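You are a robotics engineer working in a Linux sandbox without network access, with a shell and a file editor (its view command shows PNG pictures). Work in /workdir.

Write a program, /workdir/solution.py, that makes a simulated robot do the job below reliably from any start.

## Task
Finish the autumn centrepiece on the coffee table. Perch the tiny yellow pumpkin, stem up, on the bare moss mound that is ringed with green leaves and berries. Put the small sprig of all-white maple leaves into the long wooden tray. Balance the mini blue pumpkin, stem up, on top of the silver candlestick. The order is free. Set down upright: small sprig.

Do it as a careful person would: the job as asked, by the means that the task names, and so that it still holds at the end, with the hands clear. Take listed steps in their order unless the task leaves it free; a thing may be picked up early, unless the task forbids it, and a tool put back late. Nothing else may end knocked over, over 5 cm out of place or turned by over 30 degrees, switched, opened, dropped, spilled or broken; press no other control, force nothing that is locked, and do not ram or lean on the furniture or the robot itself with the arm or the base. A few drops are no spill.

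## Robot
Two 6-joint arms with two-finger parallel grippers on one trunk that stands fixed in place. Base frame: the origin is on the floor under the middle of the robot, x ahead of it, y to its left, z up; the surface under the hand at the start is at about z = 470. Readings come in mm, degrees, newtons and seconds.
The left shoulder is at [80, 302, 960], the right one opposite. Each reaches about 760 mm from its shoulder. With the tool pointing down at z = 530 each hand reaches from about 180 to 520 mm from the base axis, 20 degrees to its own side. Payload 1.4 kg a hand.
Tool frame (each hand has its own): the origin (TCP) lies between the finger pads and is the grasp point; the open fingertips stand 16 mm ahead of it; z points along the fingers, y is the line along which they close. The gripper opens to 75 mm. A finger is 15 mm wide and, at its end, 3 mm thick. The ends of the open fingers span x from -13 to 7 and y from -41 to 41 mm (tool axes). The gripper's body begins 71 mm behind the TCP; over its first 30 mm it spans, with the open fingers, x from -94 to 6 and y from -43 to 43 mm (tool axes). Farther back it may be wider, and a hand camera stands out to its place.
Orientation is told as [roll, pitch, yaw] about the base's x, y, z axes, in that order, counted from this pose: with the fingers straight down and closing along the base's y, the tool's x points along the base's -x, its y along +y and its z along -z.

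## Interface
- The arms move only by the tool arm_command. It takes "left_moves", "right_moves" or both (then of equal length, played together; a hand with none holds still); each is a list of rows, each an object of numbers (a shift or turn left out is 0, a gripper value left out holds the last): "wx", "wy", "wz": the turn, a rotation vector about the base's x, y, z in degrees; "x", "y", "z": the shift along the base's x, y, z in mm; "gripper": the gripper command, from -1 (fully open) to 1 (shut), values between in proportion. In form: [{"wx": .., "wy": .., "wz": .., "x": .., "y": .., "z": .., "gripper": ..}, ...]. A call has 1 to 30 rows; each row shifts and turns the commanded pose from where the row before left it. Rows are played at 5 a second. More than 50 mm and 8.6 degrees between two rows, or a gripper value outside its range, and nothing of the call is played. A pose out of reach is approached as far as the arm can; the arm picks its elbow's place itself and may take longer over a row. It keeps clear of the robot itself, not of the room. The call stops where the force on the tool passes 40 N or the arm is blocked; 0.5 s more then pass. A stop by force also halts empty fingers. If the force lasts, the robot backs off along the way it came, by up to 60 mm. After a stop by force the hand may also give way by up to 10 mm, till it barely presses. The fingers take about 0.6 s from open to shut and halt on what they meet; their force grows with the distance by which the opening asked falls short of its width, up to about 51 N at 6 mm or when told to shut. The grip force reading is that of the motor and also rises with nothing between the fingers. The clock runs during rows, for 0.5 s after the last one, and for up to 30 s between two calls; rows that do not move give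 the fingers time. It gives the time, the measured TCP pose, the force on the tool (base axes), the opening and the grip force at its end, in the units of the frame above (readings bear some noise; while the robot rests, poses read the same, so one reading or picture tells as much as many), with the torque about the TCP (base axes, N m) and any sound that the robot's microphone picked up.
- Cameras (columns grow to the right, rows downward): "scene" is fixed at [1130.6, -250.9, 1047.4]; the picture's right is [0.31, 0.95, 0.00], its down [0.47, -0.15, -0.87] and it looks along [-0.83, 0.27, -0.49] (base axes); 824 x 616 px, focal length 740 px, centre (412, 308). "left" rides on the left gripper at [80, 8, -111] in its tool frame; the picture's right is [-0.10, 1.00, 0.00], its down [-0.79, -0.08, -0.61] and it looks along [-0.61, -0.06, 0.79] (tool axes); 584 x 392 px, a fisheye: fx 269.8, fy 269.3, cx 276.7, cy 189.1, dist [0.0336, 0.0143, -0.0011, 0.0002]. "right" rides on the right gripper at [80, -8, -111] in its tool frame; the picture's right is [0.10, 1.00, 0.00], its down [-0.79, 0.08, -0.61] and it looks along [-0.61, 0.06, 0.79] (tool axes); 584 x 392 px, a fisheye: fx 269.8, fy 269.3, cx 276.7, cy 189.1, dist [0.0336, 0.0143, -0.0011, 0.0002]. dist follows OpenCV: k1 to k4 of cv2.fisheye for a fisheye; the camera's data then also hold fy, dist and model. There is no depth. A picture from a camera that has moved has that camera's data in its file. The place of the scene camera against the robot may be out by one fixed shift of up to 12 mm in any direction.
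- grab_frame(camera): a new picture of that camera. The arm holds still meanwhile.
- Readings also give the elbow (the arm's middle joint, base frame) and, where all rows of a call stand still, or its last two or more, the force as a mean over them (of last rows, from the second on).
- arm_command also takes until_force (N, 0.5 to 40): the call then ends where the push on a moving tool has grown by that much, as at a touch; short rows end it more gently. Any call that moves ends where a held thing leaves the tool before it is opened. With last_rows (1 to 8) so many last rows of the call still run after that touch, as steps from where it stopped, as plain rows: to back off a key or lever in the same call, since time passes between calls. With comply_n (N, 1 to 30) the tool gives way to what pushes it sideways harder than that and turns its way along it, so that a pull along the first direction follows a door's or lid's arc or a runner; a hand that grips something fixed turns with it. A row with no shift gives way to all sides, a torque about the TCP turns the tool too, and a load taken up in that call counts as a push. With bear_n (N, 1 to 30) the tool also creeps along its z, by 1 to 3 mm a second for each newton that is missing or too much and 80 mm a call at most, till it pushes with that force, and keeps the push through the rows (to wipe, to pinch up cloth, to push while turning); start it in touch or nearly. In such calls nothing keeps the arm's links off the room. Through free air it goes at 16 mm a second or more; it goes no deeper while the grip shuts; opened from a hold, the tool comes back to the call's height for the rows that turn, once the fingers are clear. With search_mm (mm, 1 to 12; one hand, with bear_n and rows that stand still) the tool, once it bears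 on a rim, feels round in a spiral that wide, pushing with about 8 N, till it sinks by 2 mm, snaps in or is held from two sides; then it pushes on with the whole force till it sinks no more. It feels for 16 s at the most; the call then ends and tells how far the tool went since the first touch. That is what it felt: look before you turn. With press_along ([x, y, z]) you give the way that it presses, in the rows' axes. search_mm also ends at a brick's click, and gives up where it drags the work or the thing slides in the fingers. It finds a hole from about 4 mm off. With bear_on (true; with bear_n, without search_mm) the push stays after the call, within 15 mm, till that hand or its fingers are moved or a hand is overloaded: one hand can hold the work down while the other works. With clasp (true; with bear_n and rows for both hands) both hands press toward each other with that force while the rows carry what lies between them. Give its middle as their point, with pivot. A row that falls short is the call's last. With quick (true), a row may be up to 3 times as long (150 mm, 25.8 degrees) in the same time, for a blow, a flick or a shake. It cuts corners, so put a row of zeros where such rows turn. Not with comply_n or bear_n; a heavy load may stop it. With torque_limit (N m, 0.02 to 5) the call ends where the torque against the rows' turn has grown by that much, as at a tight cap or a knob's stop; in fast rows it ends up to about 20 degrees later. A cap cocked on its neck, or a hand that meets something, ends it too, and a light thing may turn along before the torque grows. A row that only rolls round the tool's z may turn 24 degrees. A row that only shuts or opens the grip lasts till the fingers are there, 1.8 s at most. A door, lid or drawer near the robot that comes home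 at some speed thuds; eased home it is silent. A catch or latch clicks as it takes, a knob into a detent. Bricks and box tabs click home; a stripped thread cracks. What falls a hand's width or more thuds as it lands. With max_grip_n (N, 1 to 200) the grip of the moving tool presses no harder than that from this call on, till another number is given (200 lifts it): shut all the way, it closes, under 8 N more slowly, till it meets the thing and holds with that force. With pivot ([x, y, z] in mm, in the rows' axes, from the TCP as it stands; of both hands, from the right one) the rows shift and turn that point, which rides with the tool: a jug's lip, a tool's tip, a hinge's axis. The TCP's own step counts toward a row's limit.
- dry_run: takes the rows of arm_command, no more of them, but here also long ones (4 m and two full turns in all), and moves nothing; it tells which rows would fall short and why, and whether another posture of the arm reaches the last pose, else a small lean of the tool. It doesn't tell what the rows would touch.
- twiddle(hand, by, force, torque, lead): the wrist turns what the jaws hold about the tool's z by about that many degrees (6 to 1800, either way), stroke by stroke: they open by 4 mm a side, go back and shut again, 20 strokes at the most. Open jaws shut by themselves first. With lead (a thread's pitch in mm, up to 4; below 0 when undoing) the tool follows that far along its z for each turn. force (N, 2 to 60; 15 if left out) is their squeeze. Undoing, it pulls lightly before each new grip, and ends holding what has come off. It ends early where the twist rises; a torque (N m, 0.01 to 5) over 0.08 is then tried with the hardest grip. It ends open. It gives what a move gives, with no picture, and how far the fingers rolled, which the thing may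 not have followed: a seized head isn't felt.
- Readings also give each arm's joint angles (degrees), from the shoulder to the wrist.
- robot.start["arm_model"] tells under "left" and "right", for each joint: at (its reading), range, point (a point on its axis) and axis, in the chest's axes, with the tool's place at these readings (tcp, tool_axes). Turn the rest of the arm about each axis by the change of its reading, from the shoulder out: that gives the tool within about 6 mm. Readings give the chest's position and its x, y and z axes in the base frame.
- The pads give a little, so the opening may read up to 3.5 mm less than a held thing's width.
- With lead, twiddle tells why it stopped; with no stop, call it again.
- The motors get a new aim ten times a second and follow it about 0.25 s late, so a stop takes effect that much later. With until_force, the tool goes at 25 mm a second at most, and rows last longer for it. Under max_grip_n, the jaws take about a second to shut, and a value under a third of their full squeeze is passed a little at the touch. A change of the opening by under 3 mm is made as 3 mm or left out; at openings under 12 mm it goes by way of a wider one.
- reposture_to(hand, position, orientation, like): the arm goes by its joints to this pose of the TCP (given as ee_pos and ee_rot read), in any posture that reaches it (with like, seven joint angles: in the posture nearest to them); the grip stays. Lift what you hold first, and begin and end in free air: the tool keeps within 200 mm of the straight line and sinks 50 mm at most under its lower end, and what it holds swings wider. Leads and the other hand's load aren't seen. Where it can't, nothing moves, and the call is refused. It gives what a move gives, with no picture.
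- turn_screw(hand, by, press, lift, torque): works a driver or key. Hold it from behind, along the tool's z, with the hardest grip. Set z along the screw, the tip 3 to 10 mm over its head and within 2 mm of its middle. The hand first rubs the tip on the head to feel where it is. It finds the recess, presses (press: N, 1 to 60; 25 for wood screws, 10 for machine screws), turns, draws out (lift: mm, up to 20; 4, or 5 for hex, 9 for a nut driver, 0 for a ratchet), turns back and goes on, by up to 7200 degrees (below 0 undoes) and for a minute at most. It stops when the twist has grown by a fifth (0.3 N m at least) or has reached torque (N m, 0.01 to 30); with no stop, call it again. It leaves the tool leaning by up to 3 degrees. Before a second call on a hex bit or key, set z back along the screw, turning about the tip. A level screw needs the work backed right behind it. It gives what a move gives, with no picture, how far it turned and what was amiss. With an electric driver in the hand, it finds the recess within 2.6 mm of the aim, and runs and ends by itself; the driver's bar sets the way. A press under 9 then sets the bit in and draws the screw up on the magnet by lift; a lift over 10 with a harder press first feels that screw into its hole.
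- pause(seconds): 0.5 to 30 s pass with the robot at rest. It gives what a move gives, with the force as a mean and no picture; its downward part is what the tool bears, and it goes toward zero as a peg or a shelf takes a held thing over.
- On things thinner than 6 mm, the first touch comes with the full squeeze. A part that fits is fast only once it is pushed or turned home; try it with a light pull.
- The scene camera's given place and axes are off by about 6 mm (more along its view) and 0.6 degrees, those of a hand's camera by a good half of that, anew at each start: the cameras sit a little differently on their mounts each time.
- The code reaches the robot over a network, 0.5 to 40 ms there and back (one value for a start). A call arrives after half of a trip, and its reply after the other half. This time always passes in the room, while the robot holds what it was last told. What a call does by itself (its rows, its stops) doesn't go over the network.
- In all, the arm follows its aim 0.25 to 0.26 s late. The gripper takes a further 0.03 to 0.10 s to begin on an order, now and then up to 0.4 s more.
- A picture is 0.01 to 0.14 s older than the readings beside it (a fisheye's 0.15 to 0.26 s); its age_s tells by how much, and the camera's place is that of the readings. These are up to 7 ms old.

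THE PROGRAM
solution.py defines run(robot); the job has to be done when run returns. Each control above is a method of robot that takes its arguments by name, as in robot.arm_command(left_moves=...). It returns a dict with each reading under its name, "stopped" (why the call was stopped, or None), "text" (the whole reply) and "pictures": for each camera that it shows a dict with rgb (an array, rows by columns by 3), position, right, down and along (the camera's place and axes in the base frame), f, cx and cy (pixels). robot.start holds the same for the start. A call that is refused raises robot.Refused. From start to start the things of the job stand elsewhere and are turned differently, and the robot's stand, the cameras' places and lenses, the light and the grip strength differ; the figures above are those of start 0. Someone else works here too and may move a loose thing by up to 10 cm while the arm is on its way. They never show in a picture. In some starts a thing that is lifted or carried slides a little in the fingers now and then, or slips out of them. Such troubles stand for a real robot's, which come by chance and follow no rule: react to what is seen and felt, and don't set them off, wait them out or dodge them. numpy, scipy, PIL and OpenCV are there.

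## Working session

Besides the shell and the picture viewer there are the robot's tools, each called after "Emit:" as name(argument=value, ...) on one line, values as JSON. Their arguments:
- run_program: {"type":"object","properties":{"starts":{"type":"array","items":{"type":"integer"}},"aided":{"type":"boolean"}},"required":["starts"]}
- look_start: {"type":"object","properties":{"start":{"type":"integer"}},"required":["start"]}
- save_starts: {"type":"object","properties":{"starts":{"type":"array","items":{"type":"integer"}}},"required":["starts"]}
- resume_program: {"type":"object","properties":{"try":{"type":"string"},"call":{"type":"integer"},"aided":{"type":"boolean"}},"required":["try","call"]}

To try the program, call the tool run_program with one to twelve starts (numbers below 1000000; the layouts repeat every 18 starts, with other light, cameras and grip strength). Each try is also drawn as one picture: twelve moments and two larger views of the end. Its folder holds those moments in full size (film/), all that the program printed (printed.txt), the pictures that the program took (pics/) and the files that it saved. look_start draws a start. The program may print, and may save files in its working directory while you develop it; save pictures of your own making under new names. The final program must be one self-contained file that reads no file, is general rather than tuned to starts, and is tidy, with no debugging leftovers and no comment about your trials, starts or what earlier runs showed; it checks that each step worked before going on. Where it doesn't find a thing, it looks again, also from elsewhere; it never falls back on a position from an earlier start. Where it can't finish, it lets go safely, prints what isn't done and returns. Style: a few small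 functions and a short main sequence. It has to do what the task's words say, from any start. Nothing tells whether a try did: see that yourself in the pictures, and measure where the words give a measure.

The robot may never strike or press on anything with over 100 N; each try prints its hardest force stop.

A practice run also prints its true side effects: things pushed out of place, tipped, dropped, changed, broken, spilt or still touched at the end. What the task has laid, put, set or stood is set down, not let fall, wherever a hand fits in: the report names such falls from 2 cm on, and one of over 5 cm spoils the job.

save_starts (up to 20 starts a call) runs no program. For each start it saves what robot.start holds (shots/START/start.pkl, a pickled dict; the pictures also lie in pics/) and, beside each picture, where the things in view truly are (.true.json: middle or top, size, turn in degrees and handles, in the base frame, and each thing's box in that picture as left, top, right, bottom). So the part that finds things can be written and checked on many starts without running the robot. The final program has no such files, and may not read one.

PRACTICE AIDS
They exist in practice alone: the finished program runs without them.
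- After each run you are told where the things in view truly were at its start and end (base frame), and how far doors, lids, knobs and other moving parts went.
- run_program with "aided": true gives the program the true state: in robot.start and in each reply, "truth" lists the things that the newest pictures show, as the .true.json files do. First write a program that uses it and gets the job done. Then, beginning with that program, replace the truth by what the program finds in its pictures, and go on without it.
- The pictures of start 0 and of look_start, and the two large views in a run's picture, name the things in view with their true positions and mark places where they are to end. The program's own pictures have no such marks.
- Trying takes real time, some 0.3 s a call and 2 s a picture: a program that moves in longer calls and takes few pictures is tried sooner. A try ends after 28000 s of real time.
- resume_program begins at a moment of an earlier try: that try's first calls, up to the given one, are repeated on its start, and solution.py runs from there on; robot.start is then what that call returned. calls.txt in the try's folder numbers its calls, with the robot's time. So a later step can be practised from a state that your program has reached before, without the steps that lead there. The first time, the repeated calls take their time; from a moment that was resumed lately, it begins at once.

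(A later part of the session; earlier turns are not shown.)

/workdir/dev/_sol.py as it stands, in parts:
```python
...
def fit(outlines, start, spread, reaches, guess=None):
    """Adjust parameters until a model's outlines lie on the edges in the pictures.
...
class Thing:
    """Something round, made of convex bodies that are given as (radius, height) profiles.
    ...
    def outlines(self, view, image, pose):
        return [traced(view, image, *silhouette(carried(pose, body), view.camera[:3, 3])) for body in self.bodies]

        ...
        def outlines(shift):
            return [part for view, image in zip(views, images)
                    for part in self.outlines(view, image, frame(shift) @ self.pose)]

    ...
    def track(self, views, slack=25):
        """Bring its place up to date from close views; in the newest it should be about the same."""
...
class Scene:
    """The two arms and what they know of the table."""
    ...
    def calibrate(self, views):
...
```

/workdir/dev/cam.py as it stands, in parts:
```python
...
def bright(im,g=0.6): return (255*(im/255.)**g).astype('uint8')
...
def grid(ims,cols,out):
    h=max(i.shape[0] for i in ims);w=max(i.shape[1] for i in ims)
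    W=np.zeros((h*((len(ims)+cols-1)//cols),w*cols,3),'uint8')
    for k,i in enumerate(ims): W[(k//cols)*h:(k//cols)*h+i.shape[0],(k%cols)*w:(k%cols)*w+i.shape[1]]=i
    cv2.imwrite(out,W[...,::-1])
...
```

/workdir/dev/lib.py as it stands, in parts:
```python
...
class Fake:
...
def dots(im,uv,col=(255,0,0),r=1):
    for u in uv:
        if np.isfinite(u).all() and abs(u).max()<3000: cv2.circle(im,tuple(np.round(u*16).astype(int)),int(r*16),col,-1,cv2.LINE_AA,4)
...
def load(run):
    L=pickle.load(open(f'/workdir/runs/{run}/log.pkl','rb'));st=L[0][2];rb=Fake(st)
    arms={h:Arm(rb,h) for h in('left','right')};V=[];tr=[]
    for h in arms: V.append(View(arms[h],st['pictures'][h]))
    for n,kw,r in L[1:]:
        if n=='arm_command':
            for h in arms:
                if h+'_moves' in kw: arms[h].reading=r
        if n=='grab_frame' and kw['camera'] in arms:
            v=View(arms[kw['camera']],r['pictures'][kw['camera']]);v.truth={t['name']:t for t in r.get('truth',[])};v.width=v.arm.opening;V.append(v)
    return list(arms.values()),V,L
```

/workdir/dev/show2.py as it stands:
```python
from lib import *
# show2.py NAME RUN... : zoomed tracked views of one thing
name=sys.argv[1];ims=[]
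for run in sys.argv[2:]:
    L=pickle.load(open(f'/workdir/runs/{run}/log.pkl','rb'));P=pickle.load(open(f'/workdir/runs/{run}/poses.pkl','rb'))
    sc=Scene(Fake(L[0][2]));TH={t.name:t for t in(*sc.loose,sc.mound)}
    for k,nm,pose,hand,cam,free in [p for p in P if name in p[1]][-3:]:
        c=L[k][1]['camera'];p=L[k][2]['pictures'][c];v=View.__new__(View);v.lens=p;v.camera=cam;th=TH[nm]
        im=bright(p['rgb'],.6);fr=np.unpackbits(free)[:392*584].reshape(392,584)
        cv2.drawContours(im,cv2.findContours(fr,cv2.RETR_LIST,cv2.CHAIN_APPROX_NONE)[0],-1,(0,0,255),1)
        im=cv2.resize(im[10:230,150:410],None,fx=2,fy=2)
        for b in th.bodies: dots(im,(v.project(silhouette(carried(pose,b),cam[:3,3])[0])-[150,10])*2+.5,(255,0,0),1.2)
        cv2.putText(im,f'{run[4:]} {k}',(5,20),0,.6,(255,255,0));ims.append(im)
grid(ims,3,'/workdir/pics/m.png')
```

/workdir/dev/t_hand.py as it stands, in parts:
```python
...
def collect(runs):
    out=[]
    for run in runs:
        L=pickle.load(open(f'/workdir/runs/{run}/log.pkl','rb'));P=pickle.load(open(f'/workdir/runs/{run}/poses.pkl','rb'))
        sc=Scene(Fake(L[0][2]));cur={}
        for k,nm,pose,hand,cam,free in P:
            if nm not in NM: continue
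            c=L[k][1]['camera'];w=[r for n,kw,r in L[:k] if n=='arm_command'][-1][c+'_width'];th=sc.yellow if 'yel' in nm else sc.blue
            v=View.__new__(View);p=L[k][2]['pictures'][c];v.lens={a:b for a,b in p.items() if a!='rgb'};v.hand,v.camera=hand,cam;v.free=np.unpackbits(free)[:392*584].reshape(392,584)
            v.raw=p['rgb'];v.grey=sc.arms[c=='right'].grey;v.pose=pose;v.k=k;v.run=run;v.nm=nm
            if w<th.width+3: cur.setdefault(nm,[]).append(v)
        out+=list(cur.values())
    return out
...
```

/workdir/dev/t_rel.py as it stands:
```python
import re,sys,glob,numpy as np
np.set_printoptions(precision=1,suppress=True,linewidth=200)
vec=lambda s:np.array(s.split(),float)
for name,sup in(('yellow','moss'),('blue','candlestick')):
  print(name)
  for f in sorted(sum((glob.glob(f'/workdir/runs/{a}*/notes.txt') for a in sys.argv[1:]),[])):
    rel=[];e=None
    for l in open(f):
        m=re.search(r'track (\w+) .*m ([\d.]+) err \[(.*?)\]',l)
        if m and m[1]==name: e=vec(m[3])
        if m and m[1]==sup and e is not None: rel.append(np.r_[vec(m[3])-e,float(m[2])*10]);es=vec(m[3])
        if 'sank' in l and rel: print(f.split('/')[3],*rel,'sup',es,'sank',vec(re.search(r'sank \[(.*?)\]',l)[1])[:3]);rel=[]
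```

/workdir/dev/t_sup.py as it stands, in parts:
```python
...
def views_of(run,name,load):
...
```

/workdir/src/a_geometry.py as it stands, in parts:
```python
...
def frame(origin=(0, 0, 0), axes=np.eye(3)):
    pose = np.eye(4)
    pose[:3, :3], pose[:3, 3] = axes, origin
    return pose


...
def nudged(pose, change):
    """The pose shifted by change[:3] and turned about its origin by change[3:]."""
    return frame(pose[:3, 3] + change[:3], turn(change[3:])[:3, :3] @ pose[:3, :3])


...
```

View /workdir/pics/m.png

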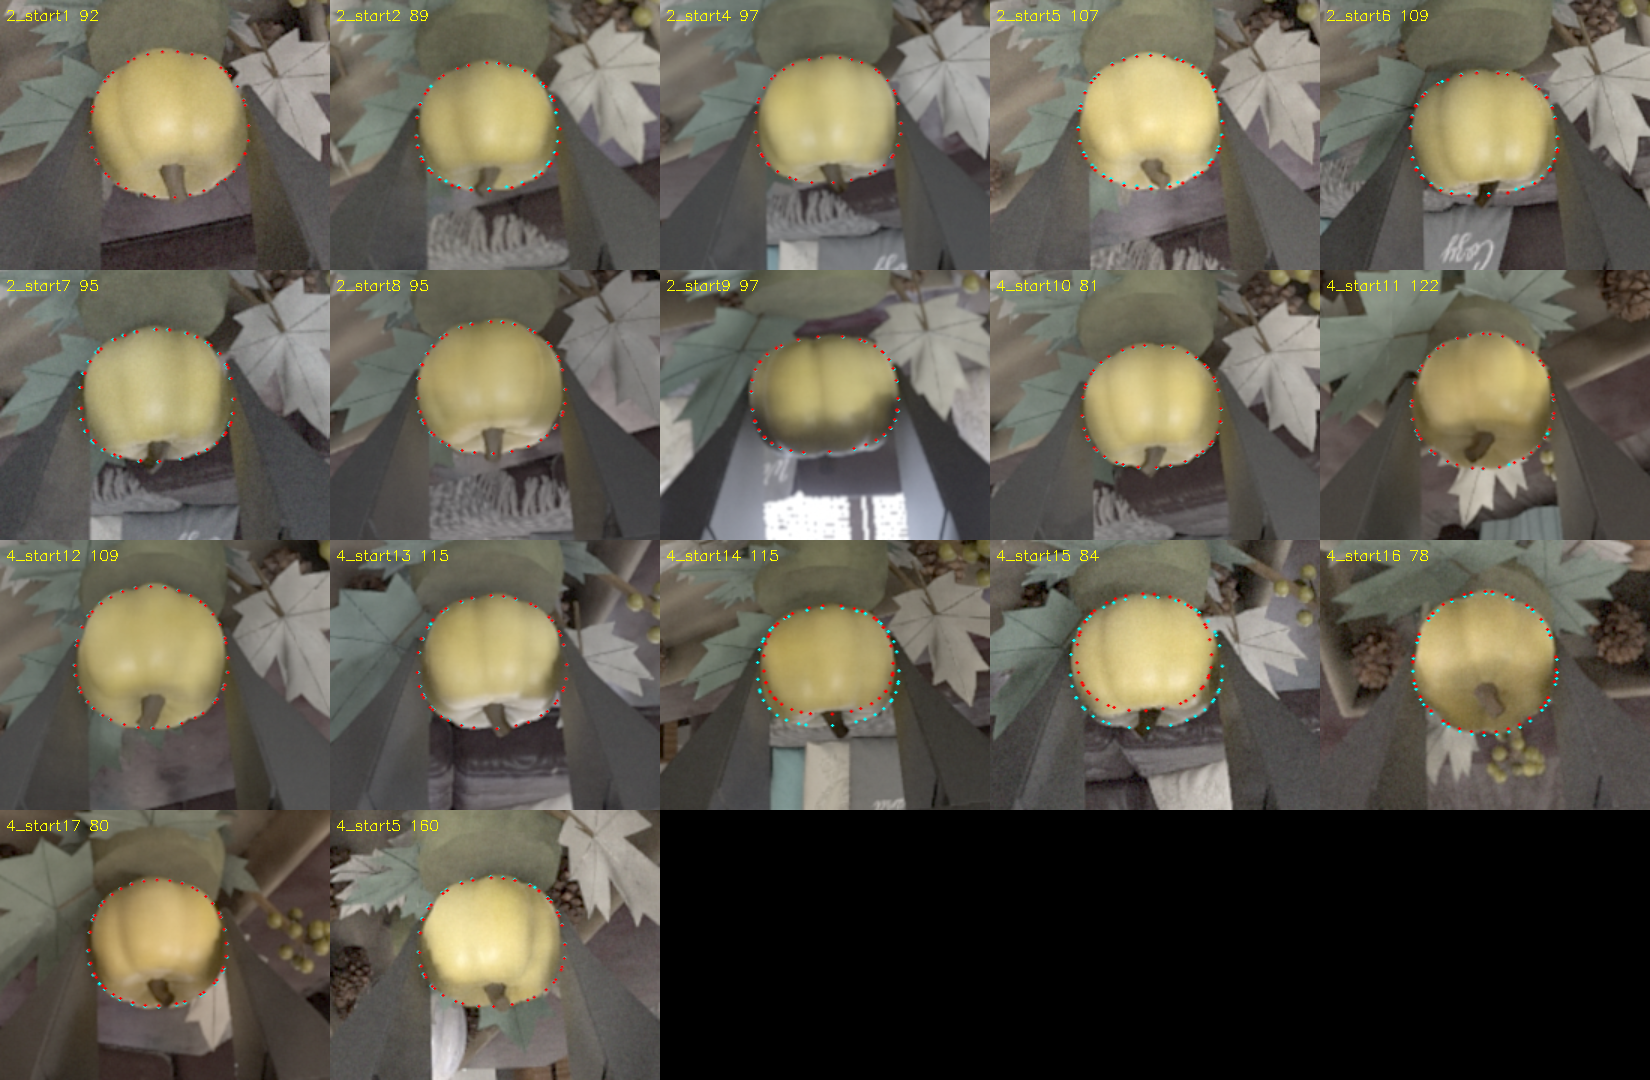

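```bash
cd /workdir/dev && python show2.py candlestick 014_start10 014_start11 014_start17 014_start12 && python t_rel.py 012 014
```

```text
yellow
012_start1 [-4.1  2.4  1.   4.9] [-6.8  2.5  2.8  6.1] [-7.1  3.8  5.4  5.7] sup [-1.6  0.7  4.8] sank [  5.   -1.6 -12.3]
012_start2 [-4.6  3.8  2.7  7.8] [-4.4  3.2  2.9  8. ] [-4.3  3.6  1.1  7.2] sup [-8.7 -4.5 -0.8] sank [  5.   -2.  -10.5]
012_start4 [ 1.  -1.1  0.5  7. ] [-4.3  1.1  1.8  7.5] [-3.   1.3  0.9  7.4] sup [-7.8  4.5  0.5] sank [  2.8  -1.6 -10.7]
012_start5 [-5.   2.7  1.7  7.2] [-5.6  3.   3.   8.1] [-6.2  4.   1.7  5. ] sup [-20.4   7.1  -3.9] sank [  2.   -1.2 -11.4]
012_start6 [0.4 0.7 0.1 7.8] [0.5 0.9 0.4 7.8] [-0.2  0.5  0.1  6.9] sup [ 4.  -4.4 -1.6] sank [ 8.4 -2.2 -4.4]
012_start7 [ 1.5 -1.7 -1.2  7.5] [ 0.9  1.1 -1.   5.3] [-0.3  0.   0.1  7.3] sup [-4.1 11.7  0.7] sank [ 4.   0.4 -7.4]
012_start8 [ 1.7 -2.3 -1.4  8. ] [ 2.3 -1.2 -2.8  3.1] [-5.5  2.8  2.2  8.1] sup [-9.7  3.8  0.9] sank [  4.9  -2.6 -12.2]
012_start9 [-10.8   1.8   3.    8.2] [-11.7   2.2   3.1   7.8] [-11.7   2.9   1.6   6.2] sup [-2.  -1.5 -2.7] sank [  7.2  -1.1 -10.8]
014_start10 [ 0.9 -0.2 -1.   8.4] [ 1.   0.3 -0.6  8.4] [ 0.9 -0.6 -1.3  8. ] sup [-11.8 -10.5   0.7] sank [  1.   -0.6 -11.8]
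014_start11 [ 0.3  3.  -2.5  6.5] [-2.  -0.6  2.   6.7] [-4.  -3.3  4.3  7.7] sup [ -5.9 -10.3   3.8] sank [  6.5   0.6 -16.2]
014_start12 [-0.5  0.5 -1.2  7.2] [-0.9  1.3  0.2  8.9] [-1.5  0.3  0.3  8.8] sup [-14.6   7.3   1.3] sank [  5.6  -0.9 -10.6]
014_start13 [ 4.7  0.1 -2.5  6.8] [ 3.9  0.1 -2.1  7.2] [ 3.4  0.6 -2.6  7.1] sup [-1.2 -5.4  0. ] sank [  2.3  -0.4 -10.2]
014_start14 [-8.   3.2  6.   8.8] [-9.1  3.9  6.3  9.6] [-9.2  5.2  6.4  8.8] sup [-3.2 -1.4 -2.3] sank [  2.9  -3.8 -18.8]
014_start15 [-4.   1.4  3.5  8. ] [-12.1   2.4   8.6   7.2] [-13.3   2.4   9.6   9.1] sup [ -1.2 -10.5  -2.3] sank [  6.   -1.2 -19.3]
014_start16 [-0.9 -1.4  1.8 10. ] [-0.5 -3.9  4.2  7.8] [-1.  -4.3  4.5  7.5] sup [-8.8 -2.9  2.7] sank [ -2.1  -0.4 -20.1]
014_start17 [ 3.3  2.9 -3.5  6.8] [ 2.7  2.5 -3.2  5.8] [ 2.   2.2 -3.   6.5] sup [-9.7  7.4 -2.2] sank [  2.8  -0.4 -10.8]
014_start5 [-1.1 -2.8 -0.4  8.4] [-0.7 -0.9 -0.3  8. ] [-0.5 -2.2 -0.2  9. ] sup [-13.5   5.7  -3.8] sank [  1.5  -1.3 -14.3]
blue
012_start1 [-2.   0.4 -0.8  8. ] [-1.9  0.8 -3.5  7. ] [-1.5 -0.2 -4.2  5.7] sup [-2.9 -3.8 -4.3] sank [ 1.4  0.4 -2.9]
012_start2 [-2.2 -1.5 -1.8  7. ] [-2.6 -1.9 -3.6  7.1] [-1.8 -0.9 -3.7  7.1] sup [-9.  -3.1 -4.7] sank [ 0.5 -0.5 -3.9]
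012_start4 [-0.8 -0.9 -1.7  8.9] [-0.5  0.  -2.2  9.2] [-0.7 -1.2 -2.8  8.1] sup [ 0.7 -0.4 -3.9] sank [ 1.3 -0.4 -4. ]
012_start5 [-1.3 -6.5 -5.1  5.9] [-1.1 -3.6 -7.4  7.4] [-0.8 -4.2 -6.9  8.4] sup [-4.3  1.1 -4.2] sank [ 0.1 -0.1 -0.2]
012_start6 [-0.5  0.7 -1.7  7.5] [-0.7  0.5 -1.5  7.7] [-1.5  1.6 -3.2  7. ] sup [ 0.9 -0.1 -5.2] sank [ 2.6  1.4 -3. ]
012_start7 [-0.4 -0.1 -3.3  7.5] [ 0.5  0.6 -5.1  8.3] [ 1.2  0.8 -5.   6.7] sup [ 5.3  8.4 -5.2] sank [ 2.1  0.3 -0.8]
012_start8 [-2.4 -1.3 -2.4  7.3] [-2.8 -1.5 -6.   8.9] [-2.3 -1.2 -5.6  9.7] sup [-0.4 -1.3 -4.8] sank [-0.   0.2 -0.7]
012_start9 [ 1.7  0.1 -4.1  8.5] [ 2.1  0.1 -4.4  9.3] [ 1.9 -0.7 -4.6  8.5] sup [-4.  -5.6 -2.5] sank [ 5.6  0.6 -3.8]
014_start10 [-17.1  -4.3  -2.7   6.7] [-14.2  -2.5  -5.6   7.5] [-12.   -2.5  -6.1   7.3] sup [-13.9 -10.1 -15.8] sank [ 0.2  0.3 -6.9]
014_start11 [ 1.1 -3.2 -4.   9.1] [ 1.4 -3.8 -5.   9.4] [ 1.4 -3.7 -5.5  9.3] sup [-4.3 -7.8 -2.9] sank [ 1.3 -3.7 -7. ]
014_start12 [-0.6 -1.1 -1.2  8.1] [-0.6 -0.6 -1.   8.3] [-0.9 -1.  -2.2  7.9] sup [-9.2  2.4 -0.9] sank [-0.7  0.6 -9.3]
014_start13 [ 0.8  0.1 -4.3  8.6] [ 0.6  0.4 -4.8  8.6] [ 1.4  0.5 -6.2  8.2] sup [-7.5 -4.2 -5.5] sank [ 0.2 -0.2 -6.4]
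014_start14 [ 0.6 -1.6 -3.   9.6] [ 1.  -1.8 -4.3  8.2] [ 0.5 -2.  -4.1  8.7] sup [-7.4 -0.3 -2.2] sank [ 0.2  0.9 -7.9]
014_start15 [-2.6 -0.9  0.5  7.4] [-2.6 -1.5 -0.5  6.8] [-2.1 -1.7 -1.3  6.5] sup [-13.6  -6.8  -4.7] sank [-0.8 -0.4 -9.8]
014_start16 [-2.8  0.1  0.4  7.9] [-3.3  0.1  1.8  9. ] [-2.6  0.2  1.4  9.2] sup [-10.6   0.5   2.6] sank [  0.7   0.1 -13.9]
014_start17 [ 0.4 -3.  -3.6  9.4] [-0.3 -3.9 -3.9  8.4] [-0.3 -3.3 -5.5  9.2] sup [-9.   0.3 -2. ] sank [ 2.6 -2.3 -7.6]
014_start5 [-2.5 -2.8 -6.3  6.5] [-1.9 -4.7 -7.7  7.4] [-1.8 -4.  -7.   7.8] sup [-6.   1.3 -4.4] sank [ 0.5  0.3 -3.4]
```

View /workdir/pics/m.png

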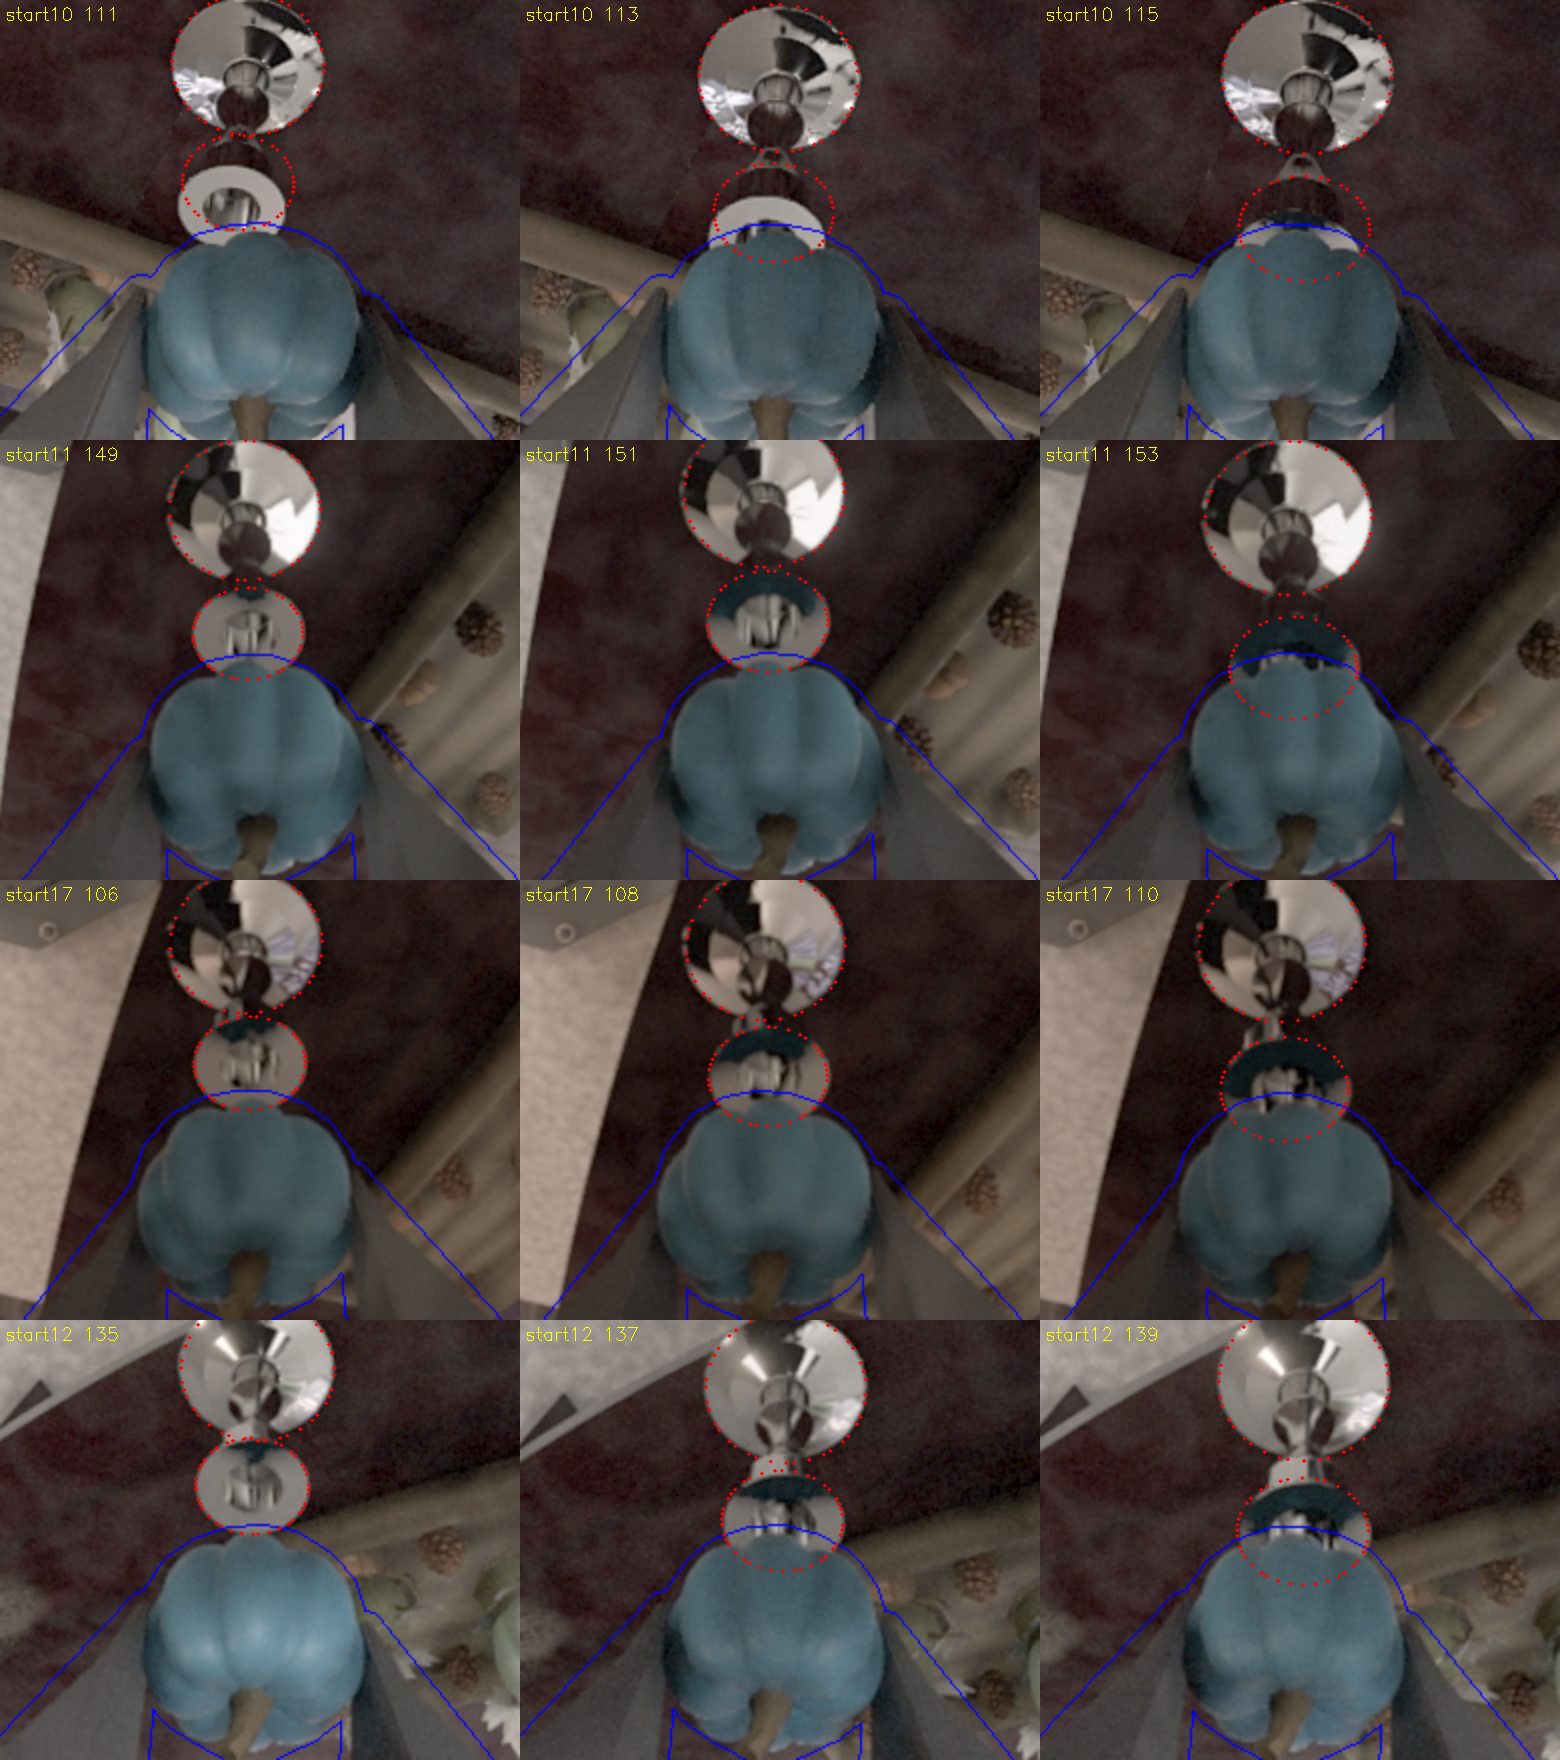

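```bash
cd /workdir/dev && cat > t_rim.py <<'E'
from t_sup import *
runs=[r for r in sorted(os.listdir('/workdir/runs')) if r[:3] in sys.argv[1:]]
R={}
for r in runs:
    sc,V=views_of(r,'candlestick','mini pumpkin');V=V[-3:]
    t=V[0].T['candlestick'];true=np.array([*t['centre'][:2],470])
    for key in ('whole','rim21.3','rim21.8','rimonly'):
        c=sc.candlestick;rim=Thing('rim',['pale','blue'],None,[[(21.8 if '.8' in key else 21.3,140)]])
        for d in([0,0,0],[-9,5,4],[9,-5,-4]):
            c.pose=frame(true+V[0].off+d);e=[]
            try:
                for n in range(3):
                    if key!='rimonly': c.track(V[:n+1])
                    if key!='whole':
                        rim.pose=c.pose;rim.track(V[:n+1]);c.pose=rim.pose
                    e.append(c.place-true-V[n].off)
            except Trouble: print('fail',r,key,d,n);continue
            R.setdefault(key,[]).append(e)
    print(r,*[np.array(R[k][-3:])[:,2,:2].ravel() for k in R],flush=True)
for k,E in R.items(): E=np.array(E);print(k,E.mean(0).ravel(),E.std(0).ravel())
E
python t_rim.py 012 014
```

```text
012_start1 [-1.6 -0.1 -1.3 -0.1 -1.3 -0.1] [ 0.8 -0.3  0.8 -0.4  0.8 -0.3] [2.9 0.6 2.9 0.6 2.8 0.6] [ 0.8 -0.4  0.7 -0.4  0.9 -0.3]
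012_start2 [-1.9 -1.  -1.9 -1.  -1.9 -1. ] [ 1.1 -0.2  1.1 -0.2  1.1 -0.2] [ 2.9 -0.8  2.9 -0.8  3.1 -0.8] [ 0.9 -0.2  1.  -0.2  1.  -0.2]
012_start4 [-0.7 -1.2 -0.7 -1.2 -0.7 -1.2] [ 1.4 -0.8  1.4 -0.8  1.4 -0.8] [ 3.3 -0.6  3.2 -0.6  3.3 -0.6] [ 1.5 -0.7  1.3 -0.8  1.5 -0.7]
012_start5 [-0.8 -4.3 -0.8 -4.3 -0.7 -4.3] [ 1.7 -3.9  1.7 -4.   1.8 -4. ] [ 3.2 -5.4  3.2 -5.4  3.1 -5.3] [ 1.3 -3.6  1.2 -3.6  1.4 -3.8]
012_start6 [-1.6  1.6 -1.6  1.6 -1.6  1.6] [0.5 1.5 0.6 1.5 0.6 1.6] [2.6 2.5 2.6 2.6 2.6 2.6] [0.5 1.5 0.5 1.4 0.4 1.5]
012_start7 [1.1 0.8 1.  0.7 1.1 0.8] [2.7 1.2 2.7 1.2 2.7 1.2] [4.4 2.  4.4 2.  4.4 2. ] [2.6 1.2 2.  1.  2.6 1.2]
fail 012_start8 rimonly [-9, 5, 4] 1
012_start8 [-2.5 -1.2 -2.5 -1.2 -2.5 -1.1] [-4.8 -2.5 -4.8 -2.6 -4.8 -2.6] [-4.4 -1.8 -4.5 -1.8 -4.4 -1.8] [ 2.6  1.2 -5.4 -3.7 -4.9 -2.6]
012_start9 [ 1.8 -0.7  1.8 -0.7  1.9 -0.7] [ 3.8 -0.4  3.8 -0.4  3.8 -0.4] [6.1 0.2 6.1 0.2 6.2 0.2] [ 4.  -0.4  4.  -0.4  4.  -0.4]
014_start10 [-1.7 -0.7 -1.8 -0.8 -1.6 -0.7] [-1.3 -0.6 -1.3 -0.6 -1.3 -0.6] [0.4 0.2 0.4 0.2 0.4 0.1] [-1.5 -0.6 -1.3 -0.6 -1.3 -0.6]
014_start11 [ 1.3 -3.6  1.3 -3.6  1.3 -3.6] [ 1.2 -2.2  1.2 -2.2  1.2 -2.1] [ 2.2 -4.3  2.2 -4.3  2.2 -4.3] [ 1.1 -2.   1.1 -2.1  1.1 -2.1]
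014_start12 [-0.9 -1.1 -0.9 -1.1 -0.9 -1.1] [ 0.9 -1.5  0.9 -1.5  0.9 -1.5] [ 2.7 -2.3  2.6 -2.3  2.6 -2.2] [ 1.2 -1.6  1.1 -1.6  1.2 -1.6]
014_start13 [1.4 0.5 1.4 0.5 1.4 0.5] [3.3 0.8 3.4 0.8 3.4 0.8] [5.3 1.1 5.3 1.1 5.3 1.1] [3.3 0.7 2.9 0.5 3.3 0.7]
014_start14 [ 0.5 -2.   0.6 -2.   0.5 -2. ] [ 2.1 -1.6  2.2 -1.6  2.1 -1.6] [ 4.2 -2.3  4.2 -2.3  4.2 -2.3] [ 2.2 -1.6  2.  -1.6  2.2 -1.7]
014_start15 [-2.2 -1.8 -2.3 -1.8 -2.2 -1.7] [ 1.1 -1.4  1.1 -1.4  1.1 -1.4] [ 3.4 -0.9  3.4 -0.8  3.5 -0.9] [ 1.2 -1.4  1.1 -1.4  1.3 -1.4]
fail 014_start16 rim21.3 [0, 0, 0] 0
fail 014_start16 rim21.3 [-9, 5, 4] 0
fail 014_start16 rim21.3 [9, -5, -4] 0
fail 014_start16 rim21.8 [0, 0, 0] 0
fail 014_start16 rim21.8 [-9, 5, 4] 1
fail 014_start16 rim21.8 [9, -5, -4] 1
fail 014_start16 rimonly [0, 0, 0] 0
fail 014_start16 rimonly [9, -5, -4] 0
014_start16 [-2.4  0.1 -2.4  0.1 -2.3  0. ] [ 1.1 -1.4  1.1 -1.4  1.1 -1.4] [ 3.4 -0.9  3.4 -0.8  3.5 -0.9] [ 1.1 -1.4  1.3 -1.4 -6.4 28.7]
014_start17 [-0.2 -3.4 -0.3 -3.4 -0.2 -3.5] [ 0.1 -2.8  0.1 -2.9  0.1 -2.9] [ 1.  -4.8  1.  -4.7  1.  -4.8] [ 0.1 -2.7  0.  -2.7  0.1 -2.8]
014_start5 [-1.8 -4.  -1.9 -4.  -1.9 -4. ] [ 1.  -3.3  1.  -3.3  1.  -3.3] [ 2.5 -4.8  2.5 -4.8  2.5 -4.8] [ 0.9 -3.2  0.7 -3.   1.  -3.3]
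whole [-1.1 -1.3 -2.4 -1.  -1.2 -3.5 -0.7 -1.3 -4. ] [1.7 1.7 2.  1.6 1.7 2.4 1.4 1.7 2.2]
rim21.3 [ 0.3 -1.1 -3.2  0.7 -0.9 -3.7  1.  -1.1 -3.5] [1.9 1.7 1.5 2.  1.6 1.7 1.9 1.5 1.8]
rim21.8 [ 1.5 -1.  -5.6  1.9 -1.4 -6.4  2.7 -1.3 -6.3] [2.2 2.2 1.6 2.6 2.4 1.3 2.3 2.4 1.7]
rimonly [-0.4 -0.2 -2.1  0.4 -0.4 -2.8  0.9 -0.5 -2.8] [2.4 4.3 2.4 2.3 4.5 2.3 2.1 4.5 2.8]
```

```bash
cd /workdir/dev && cat > /tmp/s.py <<'E'
import sys;sys.path.insert(0,'/workdir/dev')
from lib import *
ims=[]
for run in [r for r in sorted(os.listdir('/workdir/runs')) if r[:3] in('012','014')]:
    L=pickle.load(open(f'/workdir/runs/{run}/log.pkl','rb'));P=pickle.load(open(f'/workdir/runs/{run}/poses.pkl','rb'))
    for k,nm,pose,hand,cam,free in [p for p in P if 'candle' in p[1]][-3:-1]:
        c=L[k][1]['camera'];p=L[k][2]['pictures'][c]
        im=cv2.resize(bright(p['rgb'],.6)[0:160,210:350],None,fx=1.4,fy=1.4);cv2.putText(im,f'{run[2:]} {k}',(5,20),0,.5,(255,255,0));ims.append(im)
grid(ims,8,'/workdir/pics/m.png')
E
python /tmp/s.py
```

```text
(no output)
```

View /workdir/pics/m.png

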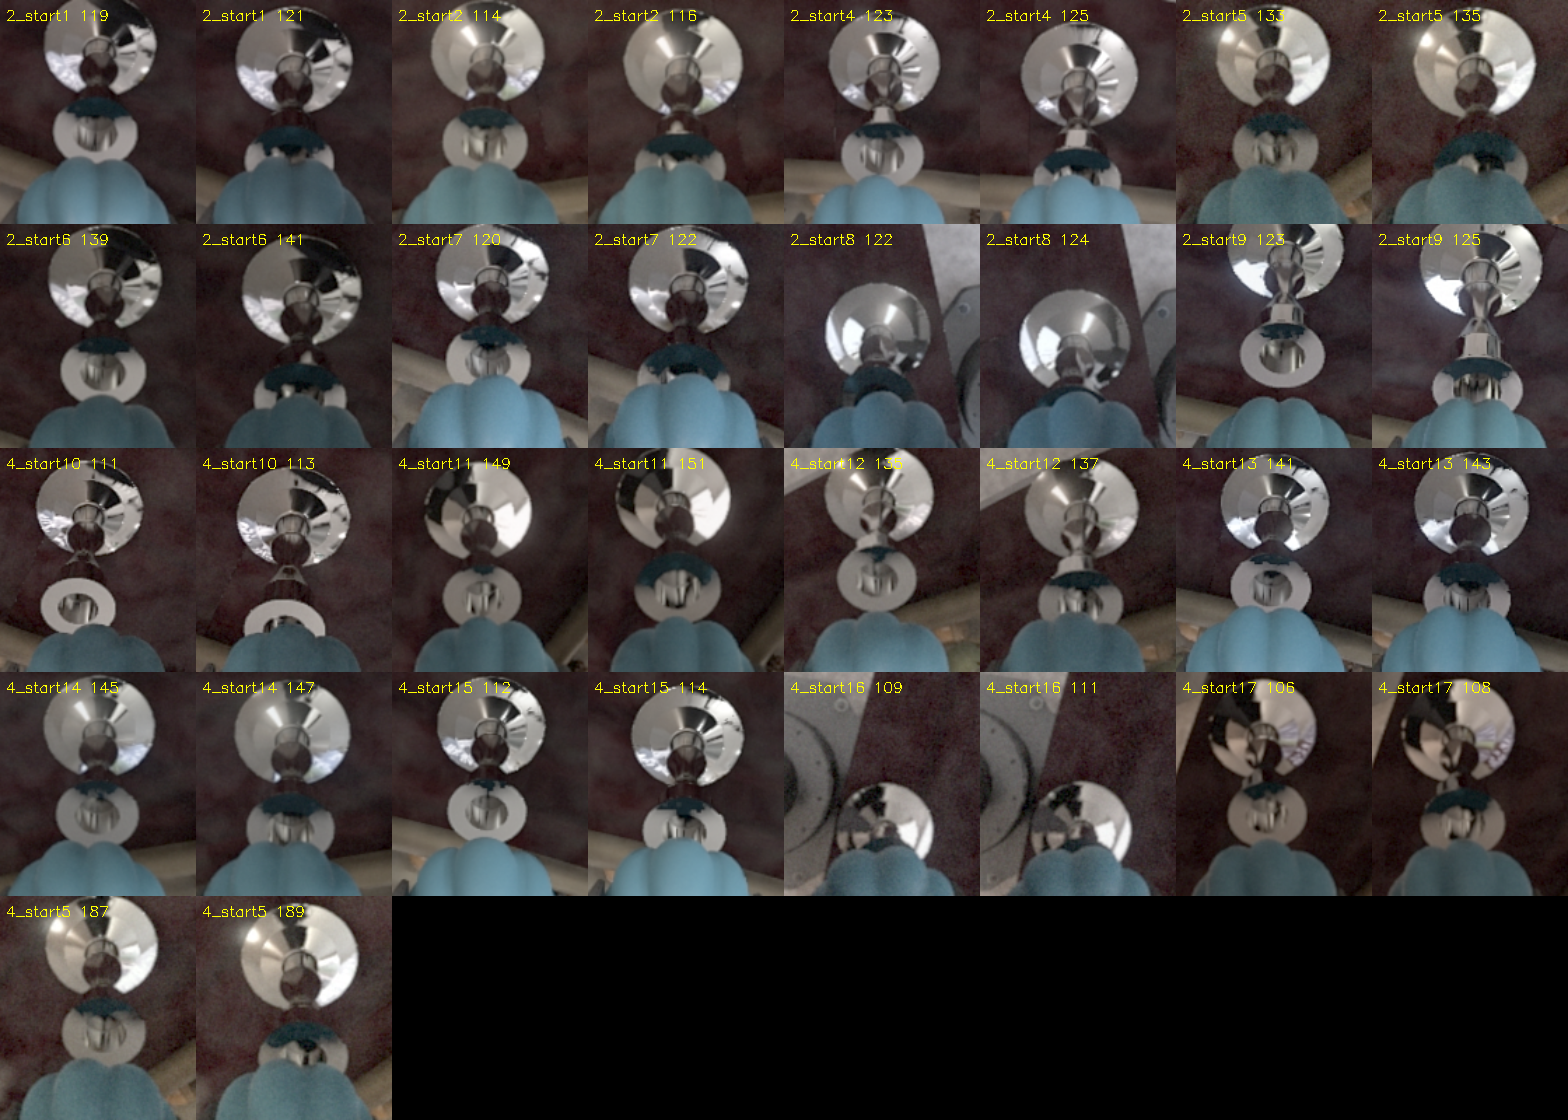

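```bash
cd /workdir/dev && cat > t_rim2.py <<'E'
from t_sup import *
runs=[r for r in sorted(os.listdir('/workdir/runs')) if r[:3] in sys.argv[1:]]
for r in runs:
    sc,V=views_of(r,'candlestick','mini pumpkin');V=V[-3:]
    t=V[0].T['candlestick'];true=np.array([*t['centre'][:2],470]);c=sc.candlestick
    base=frame(true+V[0].off+140*Z);best=None
    ol=lambda x:[p for v in V[:2] for p in c.outlines(v,v.rgb,nudged(base,np.r_[x,0])@frame(-140*Z))]
    res=[]
    for g in product((-3,0,3),(-3,0,3)):
        x,m=fit(ol,np.zeros(5),[4,4,4,3,3],(10,7,5,3,3),np.r_[0,0,0,g]);res.append((m,x))
    m,x=max(res,key=lambda e:e[0]);print(r,'%.2f'%m,x,'off',V[0].off,'true',true,[l[:150] for l in open(f'/workdir/runs/{r}/notes.txt') if 'tray' in l][0][4:].strip())
E
python t_rim2.py 012 014
```

```text
012_start1 0.90 [ 0.   1.1 -2.7 -0.1  1.3] off [-0.6 -5.2 -0.9] true [ 347. -208.  470.] tray [579.3 -18.1 469.5] [array([-0.1, -0.1,  0.5, -2.4, -1.2,  1.4]), array([-0.2,  0.2, -0.2,  0.6, -0.9, -2.5])]
012_start2 0.95 [ 1.1 -1.6 -2.9 -0.1  1.4] off [-7.1 -0.8 -0.5] true [ 332. -339.  470.] tray [ 572.4 -181.3  469.4] [array([-0. ,  0.6, -0. , -1.4, -1.9, -0.8]), array([-0.9,  0.1,  0. ,  1. ,  0.9, -0.8])]
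012_start4 0.91 [ 2.  -0.8 -3.9 -0.2  1.2] off [ 1.1  0.8 -0.7] true [ 409. -269.  470.] tray [615.3 -66.4 469.1] [array([ 0.6,  0.5, -0.3, -0.1, -1.6,  0.8]), array([ 0. , -0.5,  0.8, -1.8, -0.2,  0.7])]
012_start5 0.94 [ 1.4 -4.6 -4.3 -0.3  1.4] off [-3.4  6.   2.4] true [ 302. -459.  470.] tray [ 521.4 -246.3  469.4] [array([ 1. ,  2.5, -2.5,  4.2, -0.3, -2.3]), array([ 0.8, -1. ,  1.7, -1.3, -0.6, -0.2])]
012_start6 0.93 [ 0.8  1.3 -3.   0.   1.2] off [ 2.1 -1.6 -0.8] true [ 333. -184.  470.] tray [ 635.7 -120.   469.9] [array([ 0.4, -0.2,  1.1, -3.5, -2.1, -0.3]), array([-1.9, -0.2,  0.4, -0.6,  3. ,  1. ])]
012_start7 0.92 [ 1.6  0.6 -4.  -0.   0.8] off [ 4.6  7.9 -0.6] true [ 433. -166.  470.] tray [629.9  34.3 468.9] [array([ 0.6, -0.4,  1. , -1.1,  0.9, -3.1]), array([ 1. , -0.4,  0.8, -2.8, -0.1,  2.6])]
012_start8 0.88 [-4.3 -2.3 -3.9  0.5 -0.9] off [ 1.1 -0.9  0.2] true [ 247. -286.  470.] tray [ 528.1 -254.   469.2] [array([ 0.9,  0.8, -0.5,  0.5, -2.2,  0.6]), array([ 0.1, -1.2,  1.3, -2.4,  0.8,  1.6])]
012_start9 0.97 [ 2.8  0.4 -4.8 -0.1  1.1] off [-5.2 -5.9  1.3] true [ 388. -247.  470.] tray [676.2 -74.  469.8] [array([-0. , -0.7,  1.6, -3.6, -1.1,  1.4]), array([-0.9, -0.2,  0.7, -0.3,  0.7, -2.5])]
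014_start10 0.92 [-3.9 -1.  -5.8 -1.   4.8] off [ 0.4 -7.4 -6.8] true [ 351. -283.  470.] tray [596.9 -76.6 469.3] [array([-1.7,  0.6, -0.7,  2.2,  1.4,  1.1]), array([ 0.4,  3.3, -5. ,  5.4, -2.8, -1.4])]
014_start11 0.88 [ 1.  -2.7 -3.5 -0.3  0.7] off [-5.5 -3.8  2.9] true [298. -43. 470.] tray [523.3 142.5 469.4] [array([ 0.6, -0.3,  1.4, -1.4, -2.5, -1.5]), array([-0.4,  0.5, -0.1,  0.6, -0.6, -2.6])]
014_start12 0.95 [ 0.8 -1.4 -2.9  0.1  1.2] off [-8.1  3.  -0.3] true [ 327. -321.  470.] tray [536.  -57.6 469. ] [array([ 0.1,  1.3, -2. ,  4.8,  1.4,  1.3]), array([ 0.7, -0.8,  1.9, -1.5,  0.1,  0.9])]
014_start13 0.88 [ 2.8  0.7 -5.8 -0.1  1.1] off [-8.1 -5.3  1.5] true [ 410. -220.  470.] tray [610.1 -19.9 469.2] [array([ 0.2, -0.6,  1.3, -1.4, -2.1,  1.9]), array([ 0.1,  0. ,  0.4,  0.7, -1.4, -2.7])]
014_start14 0.96 [ 2.3 -1.5 -4.4 -0.1  0.8] off [-7.9  1.1  1.4] true [ 345. -427.  470.] tray [ 573.2 -265.2  469.8] [array([ 0.1, -0.1,  1.4, -2.1, -1. ,  0.9]), array([-0.4, -0.8,  1.2, -0.3,  0.8, -0.8])]
014_start15 0.91 [-0.8 -0.  -1.6 -0.4  1.7] off [-9.1 -6.5 -2.2] true [ 412. -214.  470.] tray [620.9  -2.5 468.9] [array([-0.8, -0.3,  1.6, -2.6, -0.7,  0.8]), array([-1.6,  1.4, -2.2,  5.4,  0.6,  1.2])]
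014_start16 0.92 [-0.8  0.2  1.   0.2  1. ] off [-7.3 -0.1  0.7] true [237.  25. 470.] tray [518.1 131.9 469.8] [array([ 0.1,  0. ,  0.9,  0.5,  0.5, -0.6]), array([-0.2,  0.3,  1. , -0.6,  1.5, -1.3])]
014_start17 0.93 [ 0.7 -2.4 -2.7  0.1  1. ] off [-9.6  3.2  2.6] true [297.  16. 470.] tray [567.8 117.6 469.4] [array([-0. ,  0.3, -0. ,  1.6,  1. ,  3.9]), array([-0.1, -0.3,  1.7, -1.4,  0.9,  4.1])]
014_start5 0.95 [ 0.8 -2.4 -5.2 -0.3  1.4] off [-4.3  4.4  2.5] true [ 302. -459.  470.] tray [ 520.4 -244.9  469.1] [array([ 1.2,  1.8, -1.8,  4.1, -0.2, -2.1]), array([ 0.8, -1.1,  1.9, -1.4, -0.5, -0.4])]
```

```bash
cd /workdir/dev && cat t_det.py; cat > t_cal2.py <<'E'
from lib import *
run=sys.argv[1]
arms,V,L=load(run);sc=Scene(Fake(L[0][2]));sc.arms=arms;V=V[2:14]
_cj=_sol.calibrate_joints if False else calibrate_joints
import _sol
def cj(*a):
    m=_cj(*a);print('match %.2f'%m,[x.joint_errors for x in arms],sc.tray.pose[:3,3],np.degrees(np.arctan2(sc.tray.pose[1,0],sc.tray.pose[0,0])).round(1),[k.name for k in a[2]]);return m
_sol.calibrate_joints=cj
sc.calibrate(V);print([a.mount_error for a in arms]);ims=[]
for v in V:
    im=bright(v.lens['rgb'],.6)
    for m in (sc.tray,*sc.loose[1:]):
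        for p in m.outlines(v,None,m.pose): dots(im,p[2],(255,0,0),1)
    ims.append(im)
grid(ims,3,'/workdir/pics/m.png')
E
python t_cal2.py 014_start10
```

```text
from lib import *
NM=dict(blue='mini pumpkin',yellow='tiny yellow pumpkin',candlestick='candlestick',mound='moss mound with leaves and berries',sprig='white leaf pick')
def true_place(T,k):
    t=T[NM[k]];p=np.array([*t['centre'][:2],t['foot_top_z'][0]+(k=='sprig')])
    if k=='mound': p+=[6,-8,1]
    if k=='sprig': p+=carried(turn(t['yaw']*Z),[6,-0.5,0])
    return p
def scene_of(run,n=12):
    arms,V,L=load(run);sc=Scene(Fake(L[0][2]));sc.arms=arms;sc.views=V[2:2+n]
    sc.understand(sc.views);return sc,V,L
if __name__=='__main__':
  for run in sys.argv[1:]:
    t=time.time();sc,V,L=scene_of(run);s=int(run.split('start')[1]);T=truth(s%18);o=''
    tc=np.array(T['moss mound with leaves and berries']['centre'][:2])+[2,-284];off=sc.tray.pose[:3,3]-[*tc,470]
    for k in NM: th=getattr(sc,k);o+=f'{k[0]} {th.score:.2f} {th.match:.2f} {th.place-true_place(T,k)-off*[1,1,0]} '
    yaw=np.degrees(np.arctan2(sc.sprig.pose[1,0],sc.sprig.pose[0,0]))
    print(s,off,o,'yaw',round((yaw-T['white leaf pick']['yaw']+180)%360-180),sc.sprig.leaf_score.max(),len(sc.fixed),round(time.time()-t),flush=True)
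    for v in sc.views: v.colours={k:c.astype('float16') for k,c in v.colours.items() if k in('table','sheen')};v.rgb=None;v.lens={k:w for k,w in v.lens.items() if k!='rgb'}
    for a in sc.arms: a.robot=None;a.reading={k:w for k,w in a.reading.items() if k!='pictures'}
    pickle.dump(sc,open(f'/tmp/scene{s}.pkl','wb'))
match 0.58 [array([-2.4,  0.7,  0.1,  1.5,  1.4,  0.9]), array([-0.2,  4.1, -5.1,  5.9, -2.6, -0.7])] [583.8 -80.9 469.9] -2.0 ['wooden tray']
match 0.71 [array([-1.7,  0.6, -0.7,  2.2,  1.4,  1.1]), array([ 0.4,  3.3, -5. ,  5.4, -2.8, -1.4])] [596.9 -76.6 469.3] -1.3 ['wooden tray', 'yellow pumpkin', 'blue pumpkin', 'candlestick']
[array([ 4.1, -0.1, -3.4]), array([-2. , -0.1,  3.4])]
```

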